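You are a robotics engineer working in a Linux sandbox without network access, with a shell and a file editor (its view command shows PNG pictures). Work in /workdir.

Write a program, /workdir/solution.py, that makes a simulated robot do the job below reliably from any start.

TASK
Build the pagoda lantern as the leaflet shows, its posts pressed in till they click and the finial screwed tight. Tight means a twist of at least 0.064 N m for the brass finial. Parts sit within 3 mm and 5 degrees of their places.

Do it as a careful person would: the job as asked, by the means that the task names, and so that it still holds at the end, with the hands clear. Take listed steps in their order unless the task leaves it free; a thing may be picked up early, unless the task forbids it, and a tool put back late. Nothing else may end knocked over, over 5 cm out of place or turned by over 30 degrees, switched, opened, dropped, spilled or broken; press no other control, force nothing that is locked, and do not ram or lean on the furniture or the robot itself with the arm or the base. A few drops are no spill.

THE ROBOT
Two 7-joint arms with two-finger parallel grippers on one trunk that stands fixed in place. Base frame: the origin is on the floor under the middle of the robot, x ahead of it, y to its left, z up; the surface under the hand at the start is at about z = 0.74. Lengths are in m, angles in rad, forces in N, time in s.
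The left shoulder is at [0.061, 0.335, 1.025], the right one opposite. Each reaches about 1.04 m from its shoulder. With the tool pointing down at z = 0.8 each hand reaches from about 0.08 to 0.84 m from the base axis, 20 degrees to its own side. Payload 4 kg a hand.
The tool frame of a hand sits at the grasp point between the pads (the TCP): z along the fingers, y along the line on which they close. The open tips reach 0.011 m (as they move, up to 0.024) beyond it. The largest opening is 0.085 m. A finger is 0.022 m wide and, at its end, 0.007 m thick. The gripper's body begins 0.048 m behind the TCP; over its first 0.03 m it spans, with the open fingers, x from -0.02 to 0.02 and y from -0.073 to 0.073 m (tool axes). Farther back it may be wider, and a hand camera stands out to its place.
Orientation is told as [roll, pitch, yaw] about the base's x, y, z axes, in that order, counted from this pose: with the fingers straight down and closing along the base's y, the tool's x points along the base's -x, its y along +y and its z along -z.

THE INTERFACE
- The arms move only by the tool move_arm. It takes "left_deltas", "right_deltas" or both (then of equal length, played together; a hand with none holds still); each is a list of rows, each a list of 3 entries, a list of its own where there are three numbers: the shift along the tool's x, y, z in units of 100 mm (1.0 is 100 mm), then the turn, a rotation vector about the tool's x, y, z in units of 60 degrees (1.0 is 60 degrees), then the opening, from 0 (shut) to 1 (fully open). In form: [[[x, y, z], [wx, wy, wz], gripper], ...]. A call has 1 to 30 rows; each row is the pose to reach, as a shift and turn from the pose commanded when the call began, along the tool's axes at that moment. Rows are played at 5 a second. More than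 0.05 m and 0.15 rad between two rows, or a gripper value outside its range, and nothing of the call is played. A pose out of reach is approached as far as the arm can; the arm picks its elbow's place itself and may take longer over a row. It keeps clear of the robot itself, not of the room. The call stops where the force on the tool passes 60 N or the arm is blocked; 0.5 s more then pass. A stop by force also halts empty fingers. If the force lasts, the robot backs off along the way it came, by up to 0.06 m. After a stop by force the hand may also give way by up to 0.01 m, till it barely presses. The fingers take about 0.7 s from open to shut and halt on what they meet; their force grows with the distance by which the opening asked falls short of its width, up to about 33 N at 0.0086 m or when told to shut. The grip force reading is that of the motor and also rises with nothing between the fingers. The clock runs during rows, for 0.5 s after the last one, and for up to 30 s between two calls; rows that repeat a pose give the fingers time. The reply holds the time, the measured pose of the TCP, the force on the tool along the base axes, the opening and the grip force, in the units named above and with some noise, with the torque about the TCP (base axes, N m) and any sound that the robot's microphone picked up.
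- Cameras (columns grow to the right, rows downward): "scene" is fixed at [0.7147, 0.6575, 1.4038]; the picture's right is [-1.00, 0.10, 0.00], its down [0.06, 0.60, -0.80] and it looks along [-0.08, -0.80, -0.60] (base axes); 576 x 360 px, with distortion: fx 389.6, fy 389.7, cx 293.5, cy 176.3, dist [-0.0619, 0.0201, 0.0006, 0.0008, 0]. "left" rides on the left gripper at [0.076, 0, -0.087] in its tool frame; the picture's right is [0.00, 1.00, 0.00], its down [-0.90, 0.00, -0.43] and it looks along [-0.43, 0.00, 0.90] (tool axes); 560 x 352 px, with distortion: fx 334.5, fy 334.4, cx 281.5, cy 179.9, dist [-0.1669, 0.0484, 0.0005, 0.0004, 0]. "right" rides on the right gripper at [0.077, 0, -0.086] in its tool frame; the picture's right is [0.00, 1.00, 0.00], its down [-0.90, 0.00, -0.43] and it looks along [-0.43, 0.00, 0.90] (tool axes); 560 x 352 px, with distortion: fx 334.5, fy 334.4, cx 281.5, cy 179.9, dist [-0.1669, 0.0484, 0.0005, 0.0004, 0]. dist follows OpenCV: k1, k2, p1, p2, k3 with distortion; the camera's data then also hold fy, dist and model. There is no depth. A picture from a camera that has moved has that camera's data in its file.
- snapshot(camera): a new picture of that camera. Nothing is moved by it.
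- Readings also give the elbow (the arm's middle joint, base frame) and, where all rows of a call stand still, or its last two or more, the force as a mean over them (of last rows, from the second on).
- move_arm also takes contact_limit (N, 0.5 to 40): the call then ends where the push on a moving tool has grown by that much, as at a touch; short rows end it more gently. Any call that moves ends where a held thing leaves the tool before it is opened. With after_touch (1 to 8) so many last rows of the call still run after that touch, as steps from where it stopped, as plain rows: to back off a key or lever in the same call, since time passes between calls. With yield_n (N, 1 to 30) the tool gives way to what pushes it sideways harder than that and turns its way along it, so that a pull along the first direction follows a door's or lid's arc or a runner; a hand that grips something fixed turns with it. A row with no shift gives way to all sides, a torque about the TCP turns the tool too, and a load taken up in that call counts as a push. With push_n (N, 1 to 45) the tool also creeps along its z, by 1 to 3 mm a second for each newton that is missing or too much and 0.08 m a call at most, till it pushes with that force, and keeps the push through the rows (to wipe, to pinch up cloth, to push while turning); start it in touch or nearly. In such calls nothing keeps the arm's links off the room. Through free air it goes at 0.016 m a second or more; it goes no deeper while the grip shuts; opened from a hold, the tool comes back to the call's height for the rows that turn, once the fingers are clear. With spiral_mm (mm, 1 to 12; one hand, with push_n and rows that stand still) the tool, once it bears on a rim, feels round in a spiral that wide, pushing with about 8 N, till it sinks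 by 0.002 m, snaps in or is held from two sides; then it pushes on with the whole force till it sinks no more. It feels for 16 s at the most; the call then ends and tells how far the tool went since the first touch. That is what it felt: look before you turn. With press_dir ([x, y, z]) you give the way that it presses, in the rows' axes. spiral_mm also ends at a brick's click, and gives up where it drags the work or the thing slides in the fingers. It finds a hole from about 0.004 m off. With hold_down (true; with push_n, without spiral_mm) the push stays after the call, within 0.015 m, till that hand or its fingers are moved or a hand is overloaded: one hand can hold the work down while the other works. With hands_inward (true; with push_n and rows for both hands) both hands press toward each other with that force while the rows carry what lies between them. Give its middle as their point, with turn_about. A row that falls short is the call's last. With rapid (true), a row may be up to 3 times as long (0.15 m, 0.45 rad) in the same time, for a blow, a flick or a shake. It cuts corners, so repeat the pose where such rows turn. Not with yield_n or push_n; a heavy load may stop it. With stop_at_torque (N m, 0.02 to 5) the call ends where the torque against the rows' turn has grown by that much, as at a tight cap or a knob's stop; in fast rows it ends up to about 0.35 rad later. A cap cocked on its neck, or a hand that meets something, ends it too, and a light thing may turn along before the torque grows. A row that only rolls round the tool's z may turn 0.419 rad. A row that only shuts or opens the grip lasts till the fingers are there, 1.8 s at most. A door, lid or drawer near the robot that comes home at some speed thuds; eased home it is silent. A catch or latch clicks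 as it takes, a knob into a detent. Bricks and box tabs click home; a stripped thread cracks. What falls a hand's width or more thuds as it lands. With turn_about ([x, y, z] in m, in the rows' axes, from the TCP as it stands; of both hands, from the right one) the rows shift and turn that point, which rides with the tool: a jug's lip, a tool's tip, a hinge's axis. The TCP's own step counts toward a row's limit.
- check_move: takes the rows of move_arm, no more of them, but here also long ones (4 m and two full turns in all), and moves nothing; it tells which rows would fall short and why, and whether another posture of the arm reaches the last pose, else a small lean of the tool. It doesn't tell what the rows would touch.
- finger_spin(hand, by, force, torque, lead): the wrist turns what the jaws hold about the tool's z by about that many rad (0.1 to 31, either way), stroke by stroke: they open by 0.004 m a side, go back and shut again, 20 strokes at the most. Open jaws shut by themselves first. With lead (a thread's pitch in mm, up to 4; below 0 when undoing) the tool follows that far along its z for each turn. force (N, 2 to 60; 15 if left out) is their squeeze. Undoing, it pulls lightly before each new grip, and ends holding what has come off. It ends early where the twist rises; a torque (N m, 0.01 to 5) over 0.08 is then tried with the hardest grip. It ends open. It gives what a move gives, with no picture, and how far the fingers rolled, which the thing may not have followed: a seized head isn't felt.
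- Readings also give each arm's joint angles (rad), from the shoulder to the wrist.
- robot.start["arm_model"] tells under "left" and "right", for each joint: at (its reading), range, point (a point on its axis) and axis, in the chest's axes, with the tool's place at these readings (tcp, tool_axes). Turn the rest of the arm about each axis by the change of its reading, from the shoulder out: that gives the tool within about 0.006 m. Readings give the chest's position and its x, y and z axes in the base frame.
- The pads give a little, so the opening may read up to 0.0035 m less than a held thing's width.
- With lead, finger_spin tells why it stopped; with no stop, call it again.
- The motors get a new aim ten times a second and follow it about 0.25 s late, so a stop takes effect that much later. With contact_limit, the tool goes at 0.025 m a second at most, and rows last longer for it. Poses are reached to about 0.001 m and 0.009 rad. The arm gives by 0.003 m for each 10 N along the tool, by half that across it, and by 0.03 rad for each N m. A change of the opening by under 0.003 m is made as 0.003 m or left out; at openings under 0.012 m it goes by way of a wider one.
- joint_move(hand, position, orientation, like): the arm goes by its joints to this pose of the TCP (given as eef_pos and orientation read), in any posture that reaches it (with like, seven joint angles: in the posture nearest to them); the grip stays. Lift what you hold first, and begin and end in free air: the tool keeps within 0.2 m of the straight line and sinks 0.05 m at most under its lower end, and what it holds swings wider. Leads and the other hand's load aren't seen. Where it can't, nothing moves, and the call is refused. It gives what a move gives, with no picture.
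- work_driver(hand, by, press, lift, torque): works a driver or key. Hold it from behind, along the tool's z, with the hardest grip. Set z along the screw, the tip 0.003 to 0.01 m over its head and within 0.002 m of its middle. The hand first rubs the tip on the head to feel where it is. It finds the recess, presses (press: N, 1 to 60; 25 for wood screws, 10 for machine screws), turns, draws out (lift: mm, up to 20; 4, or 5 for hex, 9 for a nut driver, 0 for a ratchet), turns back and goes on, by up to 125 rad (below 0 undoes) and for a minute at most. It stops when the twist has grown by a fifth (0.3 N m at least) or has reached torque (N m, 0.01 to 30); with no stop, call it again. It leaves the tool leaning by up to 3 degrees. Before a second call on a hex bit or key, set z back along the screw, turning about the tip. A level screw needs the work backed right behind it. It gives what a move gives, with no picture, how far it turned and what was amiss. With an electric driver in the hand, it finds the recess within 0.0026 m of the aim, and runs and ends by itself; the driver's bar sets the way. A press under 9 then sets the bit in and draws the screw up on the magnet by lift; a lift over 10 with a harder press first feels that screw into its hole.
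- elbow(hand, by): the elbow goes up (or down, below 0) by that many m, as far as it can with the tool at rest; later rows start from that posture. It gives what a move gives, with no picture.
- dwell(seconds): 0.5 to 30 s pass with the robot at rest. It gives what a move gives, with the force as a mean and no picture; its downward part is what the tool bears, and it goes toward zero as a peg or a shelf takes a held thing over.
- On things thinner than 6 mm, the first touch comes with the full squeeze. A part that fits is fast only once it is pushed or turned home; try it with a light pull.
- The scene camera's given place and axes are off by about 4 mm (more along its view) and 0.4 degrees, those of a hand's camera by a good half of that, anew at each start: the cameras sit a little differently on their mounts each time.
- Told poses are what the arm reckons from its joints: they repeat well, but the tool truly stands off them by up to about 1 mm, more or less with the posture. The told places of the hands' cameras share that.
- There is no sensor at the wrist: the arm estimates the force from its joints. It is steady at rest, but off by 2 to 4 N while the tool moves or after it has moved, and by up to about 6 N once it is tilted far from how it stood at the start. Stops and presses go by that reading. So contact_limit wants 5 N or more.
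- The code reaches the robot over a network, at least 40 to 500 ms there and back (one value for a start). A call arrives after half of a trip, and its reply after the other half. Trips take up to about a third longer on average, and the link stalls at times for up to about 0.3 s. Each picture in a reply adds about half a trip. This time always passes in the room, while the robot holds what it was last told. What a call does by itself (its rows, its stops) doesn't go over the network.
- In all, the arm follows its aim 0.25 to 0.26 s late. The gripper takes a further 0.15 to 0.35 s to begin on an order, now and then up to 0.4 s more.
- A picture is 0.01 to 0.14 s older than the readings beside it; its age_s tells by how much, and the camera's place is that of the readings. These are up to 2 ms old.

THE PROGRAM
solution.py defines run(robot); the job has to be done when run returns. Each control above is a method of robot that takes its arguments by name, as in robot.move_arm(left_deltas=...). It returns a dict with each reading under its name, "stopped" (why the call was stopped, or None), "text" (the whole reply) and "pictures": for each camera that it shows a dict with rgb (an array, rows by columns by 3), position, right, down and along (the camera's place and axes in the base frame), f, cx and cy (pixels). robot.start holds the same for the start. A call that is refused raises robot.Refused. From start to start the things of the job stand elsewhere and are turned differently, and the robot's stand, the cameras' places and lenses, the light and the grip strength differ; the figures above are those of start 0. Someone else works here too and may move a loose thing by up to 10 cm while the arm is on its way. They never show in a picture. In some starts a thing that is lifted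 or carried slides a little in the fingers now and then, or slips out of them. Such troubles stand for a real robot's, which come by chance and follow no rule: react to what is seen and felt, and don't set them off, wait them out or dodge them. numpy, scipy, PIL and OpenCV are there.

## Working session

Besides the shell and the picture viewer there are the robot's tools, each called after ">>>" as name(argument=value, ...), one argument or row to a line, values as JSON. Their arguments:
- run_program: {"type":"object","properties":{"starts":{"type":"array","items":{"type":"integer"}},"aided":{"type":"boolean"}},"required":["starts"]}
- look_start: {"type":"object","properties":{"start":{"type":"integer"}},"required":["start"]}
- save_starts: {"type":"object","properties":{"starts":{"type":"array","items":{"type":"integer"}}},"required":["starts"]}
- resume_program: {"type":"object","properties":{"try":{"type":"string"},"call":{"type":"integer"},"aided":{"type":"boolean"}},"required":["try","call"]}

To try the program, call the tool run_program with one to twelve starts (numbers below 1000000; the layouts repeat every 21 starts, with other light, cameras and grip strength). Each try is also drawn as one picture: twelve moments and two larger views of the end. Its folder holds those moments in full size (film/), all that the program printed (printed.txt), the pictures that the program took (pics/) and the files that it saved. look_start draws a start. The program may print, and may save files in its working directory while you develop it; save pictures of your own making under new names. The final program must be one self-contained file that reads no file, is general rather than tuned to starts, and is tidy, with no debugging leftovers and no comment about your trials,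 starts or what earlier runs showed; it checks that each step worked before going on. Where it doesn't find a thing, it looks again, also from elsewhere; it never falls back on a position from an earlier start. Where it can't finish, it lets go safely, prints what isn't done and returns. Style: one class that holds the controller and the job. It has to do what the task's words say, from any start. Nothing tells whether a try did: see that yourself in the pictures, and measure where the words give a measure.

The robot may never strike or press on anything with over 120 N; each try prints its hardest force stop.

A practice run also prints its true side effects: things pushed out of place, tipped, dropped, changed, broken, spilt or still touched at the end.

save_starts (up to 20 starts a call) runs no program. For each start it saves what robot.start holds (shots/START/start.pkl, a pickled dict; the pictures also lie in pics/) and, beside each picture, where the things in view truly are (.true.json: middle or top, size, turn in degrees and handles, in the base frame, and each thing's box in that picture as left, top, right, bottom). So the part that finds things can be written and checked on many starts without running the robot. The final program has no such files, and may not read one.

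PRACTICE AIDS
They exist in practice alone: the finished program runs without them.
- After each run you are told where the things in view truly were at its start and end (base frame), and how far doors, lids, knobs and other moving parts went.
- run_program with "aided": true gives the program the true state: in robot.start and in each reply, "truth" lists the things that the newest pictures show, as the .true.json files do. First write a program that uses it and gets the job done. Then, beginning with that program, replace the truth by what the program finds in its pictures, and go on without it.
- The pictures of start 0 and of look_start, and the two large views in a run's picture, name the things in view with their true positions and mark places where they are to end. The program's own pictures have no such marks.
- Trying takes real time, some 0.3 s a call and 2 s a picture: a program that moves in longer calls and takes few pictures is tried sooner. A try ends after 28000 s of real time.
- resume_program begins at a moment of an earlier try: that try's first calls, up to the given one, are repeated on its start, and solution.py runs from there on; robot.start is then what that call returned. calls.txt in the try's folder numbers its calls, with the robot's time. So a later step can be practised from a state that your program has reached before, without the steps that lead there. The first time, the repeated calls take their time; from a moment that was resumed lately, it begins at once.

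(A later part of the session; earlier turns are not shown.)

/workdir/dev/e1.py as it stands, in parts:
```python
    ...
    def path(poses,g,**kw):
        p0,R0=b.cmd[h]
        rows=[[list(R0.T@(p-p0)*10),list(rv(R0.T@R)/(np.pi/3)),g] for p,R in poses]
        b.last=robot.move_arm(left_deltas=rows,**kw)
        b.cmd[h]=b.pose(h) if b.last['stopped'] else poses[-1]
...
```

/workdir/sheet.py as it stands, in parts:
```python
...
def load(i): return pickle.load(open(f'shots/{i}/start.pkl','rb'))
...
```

```bash
mkdir -p /workdir/src && cd /workdir && cat > src/a_head.py <<'EOF'
"""Builds the pagoda lantern: four posts, the votive, four panes, the roof and the finial.

Poses are 4 x 4 matrices in the base frame. A thing's own frame lies in the middle of its
foot, with z up its axis. Lengths are in m, angles in rad, forces in N.
"""
from types import SimpleNamespace as Record

import cv2
import numpy as np
from scipy.ndimage import gaussian_filter1d, map_coordinates
from scipy.optimize import least_squares
from scipy.spatial.transform import Rotation

HANDS = ("left", "right")
UP = np.array([0.0, 0.0, 1.0])
TABLE = 0.74

# The arm and the gripper.
UPPER_ARM, FOREARM, WRIST, REACH = 0.4208, 0.3143, 0.3095, 0.724
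FULL_OPENING, PAD = 0.085, 0.011
FLIP = np.diag([1.0, -1.0, -1.0, 1.0])

# The map of the table: its corner, the size of a cell and the number of cells.
MAP_CORNER, CELL, MAP_SIZE = np.array([0.3, -0.7]), 0.002, (400, 700)

# The room that each thing takes, as boxes (half length, half width, bottom, top).
BOXES = {
    "plinth": [(0.072, 0.072, 0.0, 0.024), (0.026, 0.026, 0.024, 0.033)],
    "post": [(0.008, 0.008, 0.0, 0.117)],
    "votive": [(0.02, 0.02, 0.0, 0.06)],
    "pane": [(0.0455, 0.0015, 0.0, 0.094)],
    "roof": [(0.081, 0.081, 0.0, 0.03), (0.048, 0.048, 0.03, 0.046), (0.028, 0.028, 0.046, 0.06),
             (0.016, 0.016, 0.06, 0.08), (0.003, 0.003, 0.08, 0.089)],
    "finial": [(0.0135, 0.0135, 0.0, 0.04)],
    "post block": [(0.055, 0.055, 0.0, 0.022)],
    "pane block": [(0.055, 0.095, 0.0, 0.026)],
}

# How each part is held: its width and the jaws' gap around it, the height of the grip on it,
# the least height of a fingertip over the table, the number of ways round, the greatest lean.
GRIPS = {
    "plinth": Record(width=0.052, gap=0.07, height=0.03, floor=0.0255, ways=24, lean=0.31),
    "post": Record(width=0.016, gap=0.032, height=0.099, floor=0.0035, ways=4, lean=1.05),
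    "votive": Record(width=0.04, gap=0.058, height=0.047, floor=0.0035, ways=24, lean=1.05),
    "pane": Record(width=0.003, gap=0.018, height=0.077, floor=0.0035, ways=2, lean=0.85),
    "roof": Record(width=0.032, gap=0.052, height=0.07, floor=0.0605, ways=4, lean=0.75),
    "finial": Record(width=0.027, gap=0.044, height=0.022, floor=0.0035, ways=36, lean=1.05),
}
FINIAL_LYING = Record(tilt=1.47, height=0.0115)
STUD_HEIGHT, THREAD_LENGTH, THREAD_PITCH = 0.086, 0.006, 0.001
TIGHT = 0.13


def pose(x=0.0, y=0.0, z=0.0, yaw=0.0, lean=0.0, side=0.0):
    """The pose, or an array of poses, at a point and turned by yaw, then lean, then side."""
    x, y, z, yaw, lean, side = np.broadcast_arrays(x, y, z, yaw, lean, side)
    turns = Rotation.from_euler("ZYX", np.stack([yaw, -lean, side], -1).reshape(-1, 3))
    result = np.tile(np.eye(4), x.shape + (1, 1))
    result[..., :3, :3] = turns.as_matrix().reshape(x.shape + (3, 3))
    result[..., :3, 3] = np.stack([x, y, z], -1)
    return result


def tool(*numbers, **named):
    """A pose of the tool: fingers down, the camera on the side of yaw, the fingers leaning there."""
    return pose(*numbers, **named) @ FLIP


def tool_numbers(tools, near=0.0):
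    """The inverse of tool(), with the yaw that lies nearest to the given one."""
    yaw = near + wrap(np.arctan2(tools[..., 1, 0], tools[..., 0, 0]) - near)
    lean = np.arcsin(np.clip(tools[..., 2, 0], -1, 1))
    side = np.arctan2(-tools[..., 2, 1], -tools[..., 2, 2])
    return np.concatenate([tools[..., :3, 3], np.stack([yaw, lean, side], -1)], -1)


def wrap(angle):
    return (angle + np.pi) % (2 * np.pi) - np.pi


def unit(vectors):
    return vectors / (np.linalg.norm(vectors, axis=-1, keepdims=True) + 1e-12)


def raised(poses, by):
    return pose(z=by) @ poses


def placed(poses, points):
    """Points given in the frame of a pose, or of each pose, in the base frame."""
    return points @ np.swapaxes(poses[..., :3, :3], -1, -2) + poses[..., None, :3, 3]


def distance(first, second):
    return np.linalg.norm(first[..., :3, 3] - second[..., :3, 3], axis=-1)


def yaw_of(frame):
    return np.arctan2(frame[1, 0], frame[0, 0])


def upright(frame):
    return frame[2, 2] > 0.9


def box_points(box, count=2):
    length, width, bottom, top = box
    steps = np.linspace(-1, 1, count)
    return np.array([(length * a, width * b, (bottom + top + (top - bottom) * c) / 2)
                     for a in steps for b in steps for c in steps])


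def fingertip(opening):
    """How far the fingertips reach beyond the TCP."""
    return np.sqrt(0.0575 ** 2 - (opening / 2 - 0.0057) ** 2) - 0.033


def hand_points(opening):
    """Points on the fingers, and on the rest of the hand, in the tool frame."""
    half, tip = opening / 2, fingertip(opening)
    outline = [(0, 0, 11), (7, 0, 11), (0, 8, 11), (8, 8, 11), (0, 16, 11), (10, 16, 11),
               (0, 26, 11), (12, 26, 11), (0, 37, 11), (8, 40, 19), (15, 42, 19), (24, 44, 13),
               (32, 51, 13), (36, 60, 10), (6, 52, 19), (18, 54, 19)]
    fingers = [(a * width / 1e3, b * (half + out / 1e3), tip - back / 1e3)
               for out, back, width in outline for a in (-1, 0, 1) for b in (-1, 1)]
    body = [(x, y, -0.048) for x in (-0.02, 0, 0.02) for y in np.linspace(-1, 1, 9) * (half + 0.04)]
    body += [(x, y, z) for x in (-0.02, 0.02) for y in np.linspace(-0.066, 0.066, 9) for z in (-0.062, -0.08)]
    body += [(x, y, -0.087 + 0.47 * (x - 0.076)) for x in np.linspace(0.04, 0.1, 5) for y in (-0.021, 0, 0.021)]
    body += [(x, y, z) for x, z in ((0.108, -0.1), (-0.045, -0.1), (-0.068, -0.1), (-0.068, -0.12),
                                    (-0.068, -0.14)) for y in (-0.024, -0.008, 0.008, 0.024)]
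    body += [(0.09, y, z) for y in np.linspace(-0.045, 0.045, 5) for z in (-0.15, -0.19)]
    body += [(0.046 * np.cos(a), 0.046 * np.sin(a), z) for a in np.arange(10) * np.pi / 5
             for z in np.linspace(-0.095, -0.35, 11)]
    return np.array(fingers), np.array(body)


def seats(kind):
    """Where parts of a kind belong, in the plinth's frame: a list of places, each in every way round."""
    quarters = np.arange(4) * np.pi / 2
    if kind == "post":
        return [pose(yaw=turn) @ pose(0.05, 0.05, 0.013, quarters) for turn in quarters]
    if kind == "pane":
        return [pose(yaw=turn) @ pose(0.0, 0.05, 0.024, quarters[::2]) for turn in quarters]
    if kind == "roof":
        return [pose(z=0.119, yaw=quarters)]
    height = 0.024 if kind == "votive" else 0.119 + STUD_HEIGHT
    return [pose(z=height, yaw=np.arange(12) * np.pi / 6)]

EOF
cat > src/b_arm.py <<'EOF'

class LanternBuilder:
    """The controller of both arms, and the job."""

    def __init__(self, robot):
        self.robot = robot
        self.reading = robot.start
        chest, axes = np.array(robot.start["chest position"]), np.array(robot.start["chest axes"])
        self.shoulder = {hand: chest + robot.start["arm_model"][hand]["point"][1] @ axes for hand in HANDS}
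        self.aim = {hand: self.measured(hand) for hand in HANDS}
        self.opening = {hand: FULL_OPENING for hand in HANDS}
        self.mount = {hand: np.eye(4) for hand in HANDS}
        self.held = None
        self.sounds = []
        self.things = []
        self.clutter = np.full(MAP_SIZE, TABLE, np.float32)
        self.bare = np.zeros(MAP_SIZE, bool)

    # ---------------------------------------------------------------- moving the arms

    def call(self, control, **arguments):
        """Uses a control of the robot, keeps its readings and tells whether it was stopped."""
        self.reading = getattr(self.robot, control)(**arguments)
        self.sounds += [line for line in self.reading["text"].splitlines() if line.startswith("heard:")]
        return bool(self.reading["stopped"])

    def measured(self, hand):
        roll, pitch, yaw = self.reading[hand + "_orientation"]
        return pose(*self.reading[hand + "_eef_pos"], yaw, -pitch, roll) @ tool(yaw=np.pi)

    def bearing(self, hand, frame):
        x, y = frame[:2, 3] - self.shoulder[hand][:2]
        return np.arctan2(y, x)

    def line(self, hand, start, end, step=0.04):
        """Poses from start to end, turning the way round that keeps the wrist off its stop."""
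        first, last = (tool_numbers(frame, self.bearing(hand, frame)) for frame in (start, end))
        change = last - first
        turn = np.hypot(change[3], np.linalg.norm(change[4:])) + 0.5 * min(abs(change[3]), abs(change[5]))
        count = int(max(np.linalg.norm(change[:3]) / step, turn / 0.135)) + 1
        return tool(*(first + change * np.linspace(0, 1, count + 1)[1:, None]).T)

    def play(self, hand, poses, **options):
        """Moves through the poses and tells whether it was stopped on the way."""
        for first in range(0, len(poses), 20):
            part = np.array(poses[first:first + 20])
            rows = [[(10 * step[:3, 3]).tolist(),
                     (Rotation.from_matrix(step[:3, :3]).as_rotvec() * 3 / np.pi).tolist(),
                     self.opening[hand] / FULL_OPENING] for step in np.linalg.inv(self.aim[hand]) @ part]
            stopped = self.call("move_arm", **{hand + "_deltas": rows}, **options)
            lost_track = stopped or "push_n" in options or distance(part[-1], self.measured(hand)) > 0.005
            self.aim[hand] = self.measured(hand) if lost_track else part[-1]
            if stopped:
                return True
        return False

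    def trim(self, hand, share):
        """In free air, takes a share of the tool's error for a slip in the reckoning of its aim."""
        aim = tool_numbers(self.aim[hand])
        self.aim[hand] = tool(*(aim + share * (tool_numbers(self.measured(hand), aim[3]) - aim)))

    def move(self, hand, target, step=0.04):
        """Moves straight through free air and tells whether it was stopped."""
        stopped = self.play(hand, self.line(hand, self.aim[hand], target, step))
        self.trim(hand, 0.6)
        return stopped

    def feel(self, hand, target, limit=6.0, step=0.004):
        """Moves straight until it touches something, and tells whether it did."""
        return self.play(hand, self.line(hand, self.aim[hand], target, step), contact_limit=limit)

    def push(self, hand, force, rows, **options):
        down = (-self.aim[hand][2, :3]).tolist()
        self.play(hand, [self.aim[hand]] * rows, push_n=force, press_dir=down, **options)

    def jaws(self, hand, opening):
        """Sets the jaws, waits for them and tells the width between them."""
        self.opening[hand] = opening
        self.play(hand, [self.aim[hand]] * 3)
        return self.reading[hand + "_opening"]

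    def swing(self, hand, target):
        """Goes by the joints into a posture with the elbow up and the wrist in mid range."""
        angles = Rotation.from_matrix((target @ tool(yaw=np.pi))[:3, :3]).as_euler("xyz")
        self.call("joint_move", hand=hand, position=target[:3, 3].tolist(), orientation=angles.tolist(),
                  like=[0.0, 0.5, -0.2, 1.5, 0.1, 1.0, 0.0])
        self.aim[hand] = self.measured(hand)

    def rest_pose(self, hand):
        return tool(0.5, 1.35 * self.shoulder[hand][1], 1.03, 0.0, 0.2)

    def travel(self, hand, target, rise=0.0):
        """Goes over everything on the table to a pose above the target; tells whether it was stopped."""
        for other in HANDS:
            if other != hand and distance(self.aim[other], self.rest_pose(other)) > 0.05:
                self.play(other, self.route(other, self.aim[other], self.rest_pose(other), self.things))
        held = self.held if self.held and self.held.hand == hand else None
        others = [thing for thing in self.things if not (held and thing is held.thing)]
        stopped = self.play(hand, self.route(hand, self.aim[hand], raised(target, rise), others, held))
        self.trim(hand, 0.6)
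        return stopped

EOF
cat > src/c_plan.py <<'EOF'
    # ---------------------------------------------------------------- planning

    def strain(self, hand, tools):
        """How awkward each pose of the tool is for an arm; infinite where it is out of reach."""
        x, y, z, point = np.moveaxis(tools[..., :3, :], -1, 0)
        span = point - WRIST * z - self.shoulder[hand]
        reach, along = np.linalg.norm(span, axis=-1), unit(span)
        down = unit(along * along[..., 2:] - UP)
        cosine = np.clip((FOREARM ** 2 + reach ** 2 - UPPER_ARM ** 2) / (2 * FOREARM * reach), -1, 1)[..., None]
        forearm = cosine * along + np.sqrt(1 - cosine ** 2) * down
        bend = np.arccos(np.clip((forearm * z).sum(-1), -1, 1))
        roll = np.arctan2((forearm * y).sum(-1), (forearm * x).sum(-1))
        level = np.cross(along, down)
        twist = np.arctan2((z * level).sum(-1), (z * np.cross(level, forearm)).sum(-1))
        lean, side = np.arcsin(np.clip(x[..., 2], -1, 1)), np.arcsin(np.clip(y[..., 2], -1, 1))
        cost = ((np.maximum(reach - 0.68, 0) / 0.04) ** 2 + (roll / 2.2) ** 2 + (twist / 1.5) ** 2
                + (np.maximum(0.8 - bend, 0) / 0.4) ** 2 + ((lean - 0.2) / 0.5) ** 2 + (side / 0.1) ** 2)
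        possible = ((reach < REACH) & (reach > 0.32) & (bend > 0.35) & (bend < 1.92) & (abs(roll) < 2.6)
                    & (abs(twist) < 1.9) & (z[..., 2] < -0.45) & (lean > -0.66) & (abs(side) < 0.2))
        return np.where(possible, cost, np.inf)

    def heights(self, things):
        """The map of how high things stand on the table."""
        heights = self.clutter.copy()
        solids = [placed(thing.pose, box_points(box)) for thing in things for box in BOXES[thing.kind]]
        for corners in sorted(solids, key=lambda corners: corners[:, 2].max()):
            cells = np.round((corners[:, 1::-1] - MAP_CORNER[::-1]) / CELL * 16).astype(np.int32)
            cv2.fillConvexPoly(heights, cv2.convexHull(cells), float(corners[:, 2].max()), shift=4)
        return np.maximum(heights, self.clutter)

    @staticmethod
    def padded(heights, margin):
        size = 2 * int(margin / CELL) + 1
        return cv2.dilate(heights, np.ones((size, size), np.uint8)) + margin

    @staticmethod
    def headroom(tools, points, heights):
        """How far the tool could sink from each pose before one of the points meets the map."""
        spots = placed(tools.astype(np.float32), points.astype(np.float32))
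        cells = np.clip(np.round((spots[..., :2] - MAP_CORNER) / CELL).astype(int), 0, np.array(MAP_SIZE) - 1)
        return (spots[..., 2] - heights[cells[..., 0], cells[..., 1]]).min(-1)

    def crowding(self, tools, opening, heights):
        """The cost of standing so near to other things; infinite where the hand would touch them."""
        fingers, body = hand_points(opening)
        cost = np.zeros(len(tools))
        for margin, price in ((0.009, 1.0), (0.005, 2.0), (0.0025, np.inf)):
            near = self.headroom(tools, fingers, np.where(heights > TABLE, self.padded(heights, margin),
                                                          self.padded(heights, margin) - margin)) < 0
            near |= self.headroom(tools, body, self.padded(heights, margin + 0.004)) < 0
            cost[near] += price
        return cost

    def route(self, hand, start, end, things, held=None):
        """Poses that lead straight up from the start, and over all things to above the end."""
        points = np.vstack(hand_points(self.opening[hand] if held is None else GRIPS[held.thing.kind].gap))
        if held:
            inside = np.linalg.inv(held.grip)
            points = np.vstack([points] + [placed(inside, box_points(box, 5)) for box in BOXES[held.thing.kind]])
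        heights = self.padded(self.heights(things), 0.013)
        ground = np.concatenate([[start], self.line(hand, start, end, 0.01)])
        needed = ground[:, 2, 3] - self.headroom(ground, points, heights)
        first, last = (raised(frame, max(needed.max() - frame[2, 3], 0)) for frame in (start, end))
        final = raised(end, max(needed[-1] - end[2, 3], 0))
        poses = [*self.line(hand, start, first, 0.02), first, *self.line(hand, first, last), last]
        if distance(last, final) > 0.001:
            poses += [*self.line(hand, last, final, 0.03), final]
        return np.array(poses)

    @staticmethod
    def grips(thing):
        """Poses of the tool that would hold a thing, in the thing's frame."""
        rule = GRIPS[thing.kind]
        ways, leans = np.meshgrid(np.arange(rule.ways) * 2 * np.pi / rule.ways, np.arange(-31, 32) / 10)
        tip = fingertip(rule.width)
        tools = thing.pose @ tool(z=rule.height, yaw=ways.ravel(), lean=leans.ravel()) @ pose(z=PAD - tip)
        tools = tools[(tools[:, 2, 2] < -np.cos(rule.lean)) & (abs(tools[:, 2, 1]) < 0.2)]
        corners = box_points((PAD, rule.gap / 2 + 0.007, tip, tip))
        lowest = placed(tools, corners)[..., 2].min(-1)
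        return np.linalg.inv(thing.pose) @ raised(tools, np.maximum(TABLE + rule.floor - lowest, 0))

    def plans(self, choices, goals, things):
        """Ways to take one of the choices to one of the goals, the easiest first."""
        options = []
        for thing in choices:
            others = [other for other in things if other is not thing]
            heights, gap, grips = self.heights(others), GRIPS[thing.kind].gap, self.grips(thing)
            crowded = self.crowding(thing.pose @ grips, gap, heights)
            for hand in HANDS:
                taking = crowded + self.effort(hand, thing.pose @ grips)
                usable = np.argsort(taking)[:min(150, np.isfinite(taking).sum())]
                cost = taking[usable] + self.effort(hand, goals[:, None] @ grips[usable])
                best = np.argsort(cost, axis=None)[:min(1500, np.isfinite(cost).sum())]
                goal, grip = np.unravel_index(best, cost.shape)
                cost = cost[goal, grip] + self.crowding(goals[goal] @ grips[usable[grip]], gap, heights)
                options += [Record(cost=c, hand=hand, thing=thing, others=others, goal=g, grip=grips[usable[k]])
                            for c, g, k in zip(cost, goal, grip) if np.isfinite(c)]
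        for plan in sorted(options, key=lambda option: option.cost)[:150]:
            take, put = plan.thing.pose @ plan.grip, goals[plan.goal] @ plan.grip
            if np.isfinite(self.strain(plan.hand, self.route(plan.hand, take, put, plan.others, plan))).all():
                yield plan

    def effort(self, hand, tools):
        """The strain of working at each pose, which includes coming to it from above."""
        return (self.strain(hand, tools) + self.strain(hand, raised(tools, 0.07))) / 2

    def rehearse(self, plinth):
        """Plans the whole lantern on a plinth that stands there; tells the hardest step's cost and the result."""
        things = [Record(**vars(thing)) for thing in self.things]
        next(thing for thing in things if thing.kind == "plinth").pose = plinth
        hardest = 0.0
        for kind in ("post", "votive", "pane", "roof"):
            for seat in seats(kind):
                loose = [thing for thing in things if thing.kind == kind and thing.seat is None]
                plan = next(self.plans(loose, plinth @ seat, things), None)
                if plan is None:
                    return np.inf, kind
                plan.thing.pose, plan.thing.seat = plinth @ seat[plan.goal], seat[plan.goal]
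                hardest = max(hardest, plan.cost)
                if VERBOSE: print('   ',kind,plan.hand,'%.1f'%plan.cost,tool_numbers(plan.thing.pose@plan.grip)[3:].round(2))
        return hardest, things

EOF
cat > dev/truthworld.py <<'EOF'
import json,glob,pickle,numpy as np
NAMES={'lantern plinth':'plinth','grooved post':'post','post block':'post block','fretwork pane':'pane','pane block':'pane block','pink votive':'votive','pagoda roof':'roof','brass finial':'finial'}
def items(s):
    T={}
    for f in glob.glob(f'/workdir/shots/{s}/pics/*.true.json'):
        d=json.load(open(f)); d=d if isinstance(d,list) else d.get('things',d)
        for t in d: T[(t['name'],tuple(t['centre']))]=t
    return list(T.values())
def topose(M,t):
    k=NAMES[t['name']]; x,y,z=t['centre']; a=np.radians(t['yaw'])
    if k=='finial' and t['tilt']>45:
        P=M.pose(x,y,z,a+np.pi,-np.radians(t['tilt'])); return P@M.pose(z=-0.02)
    if k=='pane block': a+=np.pi/2
    return M.pose(x,y,{'post':0.75,'pane':0.746}.get(k,0.74),a)
def world(M,s):
    W=[M.Record(kind=NAMES[t['name']],pose=topose(M,t),seat=None) for t in items(s) if t['name'] in NAMES]
    get=lambda k:[w for w in W if w.kind==k]
    if not get('pane block'):
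        p=get('plinth')[0].pose; W.append(M.Record(kind='pane block',pose=M.pose(0.6,p[1,3]+0.21,0.74),seat=None))
    for k,b,locs in(('pane','pane block',[(0,y,0.006) for y in(-.075,-.025,.025,.075)]),('post','post block',[(a,b,0.01) for a in(-.03,.03) for b in(-.03,.03)])):
        if len(get(k))<4:
            W=[w for w in W if w.kind!=k]+[M.Record(kind=k,pose=get(b)[0].pose@M.pose(*l),seat=None) for l in locs]
    return W
class Fake:
    def __init__(s,i): s.start=pickle.load(open(f'/workdir/shots/{i}/start.pkl','rb'))
EOF
cat > dev/t_plan.py <<'EOF'
import sys,time,types; sys.path.insert(0,'/workdir/dev')
from truthworld import *
M=types.ModuleType('M'); exec(''.join(open(f'/workdir/src/{n}.py').read() for n in('a_head','b_arm','c_plan')),M.__dict__)
M.VERBOSE=len(sys.argv)>1
for s in map(int,sys.argv[1:]) if M.VERBOSE else range(20):
    b=M.LanternBuilder(Fake(s)); b.things=world(M,s); t=time.time()
    c,r=b.rehearse([w for w in b.things if w.kind=='plinth'][0].pose)
    print(s,'%.1f'%c,r if isinstance(r,str) else '','%.1fs'%(time.time()-t))
EOF
python3 dev/t_plan.py; python3 dev/t_plan.py 1 0
```

```text
0 inf votive 0.4s
1 inf votive 0.4s
2 2.3  0.7s
3 1.4  0.7s
4 inf pane 0.6s
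5 inf pane 0.4s
6 1.1  0.7s
7 2.2  0.7s
8 inf votive 0.4s
9 1.5  0.7s
10 1.2  0.7s
11 inf votive 0.5s
12 inf votive 0.5s
13 inf votive 0.5s
14 inf votive 0.3s
15 0.8  0.7s
16 inf votive 0.4s
17 0.9  0.7s
18 inf votive 0.4s
19 inf votive 0.4s
    post right 0.1 [ 0.03  0.2  -0.  ]
    post left 0.1 [ 0.03  0.2  -0.  ]
    post right 0.1 [ 0.03  0.2  -0.  ]
    post right 0.1 [ 0.03  0.2  -0.  ]
1 inf votive 0.5s
    post right 0.1 [ 0.02  0.2  -0.  ]
    post right 0.1 [ 0.02  0.2  -0.  ]
    post right 0.5 [ 0.02  0.3  -0.  ]
    post right 0.1 [ 0.02  0.2  -0.  ]
0 inf votive 0.4s
```

```bash
cd /workdir && sed -i 's/"votive": Record(width=0.04, gap=0.058, height=0.047/"votive": Record(width=0.04, gap=0.054, height=0.053/' src/a_head.py && python3 - <<'EOF'
s=open('/workdir/src/c_plan.py').read()
s=s.replace("""                if plan is None:
                    return np.inf, kind
""","""                if plan is None and kind in ('votive','roof'):
                    loose[0].pose=plinth@seat[0]; print(kind,'relay',end=' ') if VERBOSE is not None else 0; continue
                if plan is None:
                    return np.inf, kind
""")
open('/workdir/src/c_plan.py','w').write(s)
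EOF
python3 dev/t_plan.py; python3 dev/t_plan.py 2 7 8 14 19
```

```text
votive relay 0 2.7  1.0s
1 5.0  0.7s
2 2.3  0.6s
3 1.4  0.7s
4 inf pane 0.6s
5 inf pane 0.4s
6 1.0  0.6s
7 2.2  0.6s
votive relay 8 inf pane 0.6s
9 1.5  0.7s
10 0.5  0.6s
votive relay 11 0.8  0.7s
votive relay 12 0.9  0.6s
13 4.3  0.7s
votive relay 14 inf pane 0.4s
15 0.8  0.7s
16 6.5  0.6s
17 0.9  0.8s
votive relay 18 0.5  0.7s
votive relay 19 inf pane 0.4s
    post right 0.1 [ 0.1  0.2 -0. ]
    post right 0.3 [ 0.1  0.3 -0. ]
    post right 0.2 [ 0.1  0.2 -0. ]
    post right 0.2 [ 0.1  0.2 -0. ]
    votive left 0.2 [ 0.1  0.1 -0. ]
    pane left 2.3 [-1.47  0.4  -0.  ]
    pane left 1.2 [ 0.1  0.2 -0. ]
    pane left 1.3 [-1.47  0.1  -0.  ]
    pane left 1.4 [ 0.1  0.2 -0. ]
    roof right 0.2 [ 0.1  0.3 -0. ]
2 2.3  0.8s
    post left 0.4 [ 0.1  0.3 -0. ]
    post left 0.4 [ 0.1  0.3 -0. ]
    post right 0.3 [ 0.1  0.2 -0. ]
    post right 0.1 [ 0.1  0.2 -0. ]
    votive left 0.1 [ 0.1  0.1 -0. ]
    pane left 2.2 [-1.47  0.3  -0.  ]
    pane left 1.1 [ 0.1  0.1 -0. ]
    pane left 1.3 [-1.47  0.1  -0.  ]
    pane left 1.2 [ 0.1  0.2 -0. ]
    roof right 0.6 [ 0.1  0.3 -0. ]
7 2.2  0.6s
    post right 0.2 [-0.09  0.2  -0.  ]
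    post right 0.1 [-0.09  0.2  -0.  ]
    post right 0.6 [-0.09  0.3  -0.  ]
    post right 1.8 [-0.09  0.4  -0.  ]
votive relay     pane right 0.4 [ 1.48  0.2  -0.  ]
    pane right 0.4 [-0.09  0.3  -0.  ]
8 inf pane 0.6s
    post left 0.2 [-0.1  0.2 -0. ]
    post left 0.6 [-0.1  0.4 -0. ]
    post left 0.3 [-0.1  0.3 -0. ]
    post left 0.9 [-0.1  0.4 -0. ]
votive relay     pane left 0.2 [-0.1  0.2 -0. ]
14 inf pane 0.6s
    post left 0.3 [-0.17  0.3  -0.  ]
    post left 0.2 [-0.17  0.3  -0.  ]
    post left 0.2 [-0.17  0.2  -0.  ]
    post right 0.7 [-0.17  0.3  -0.  ]
votive relay 19 inf pane 0.5s
```

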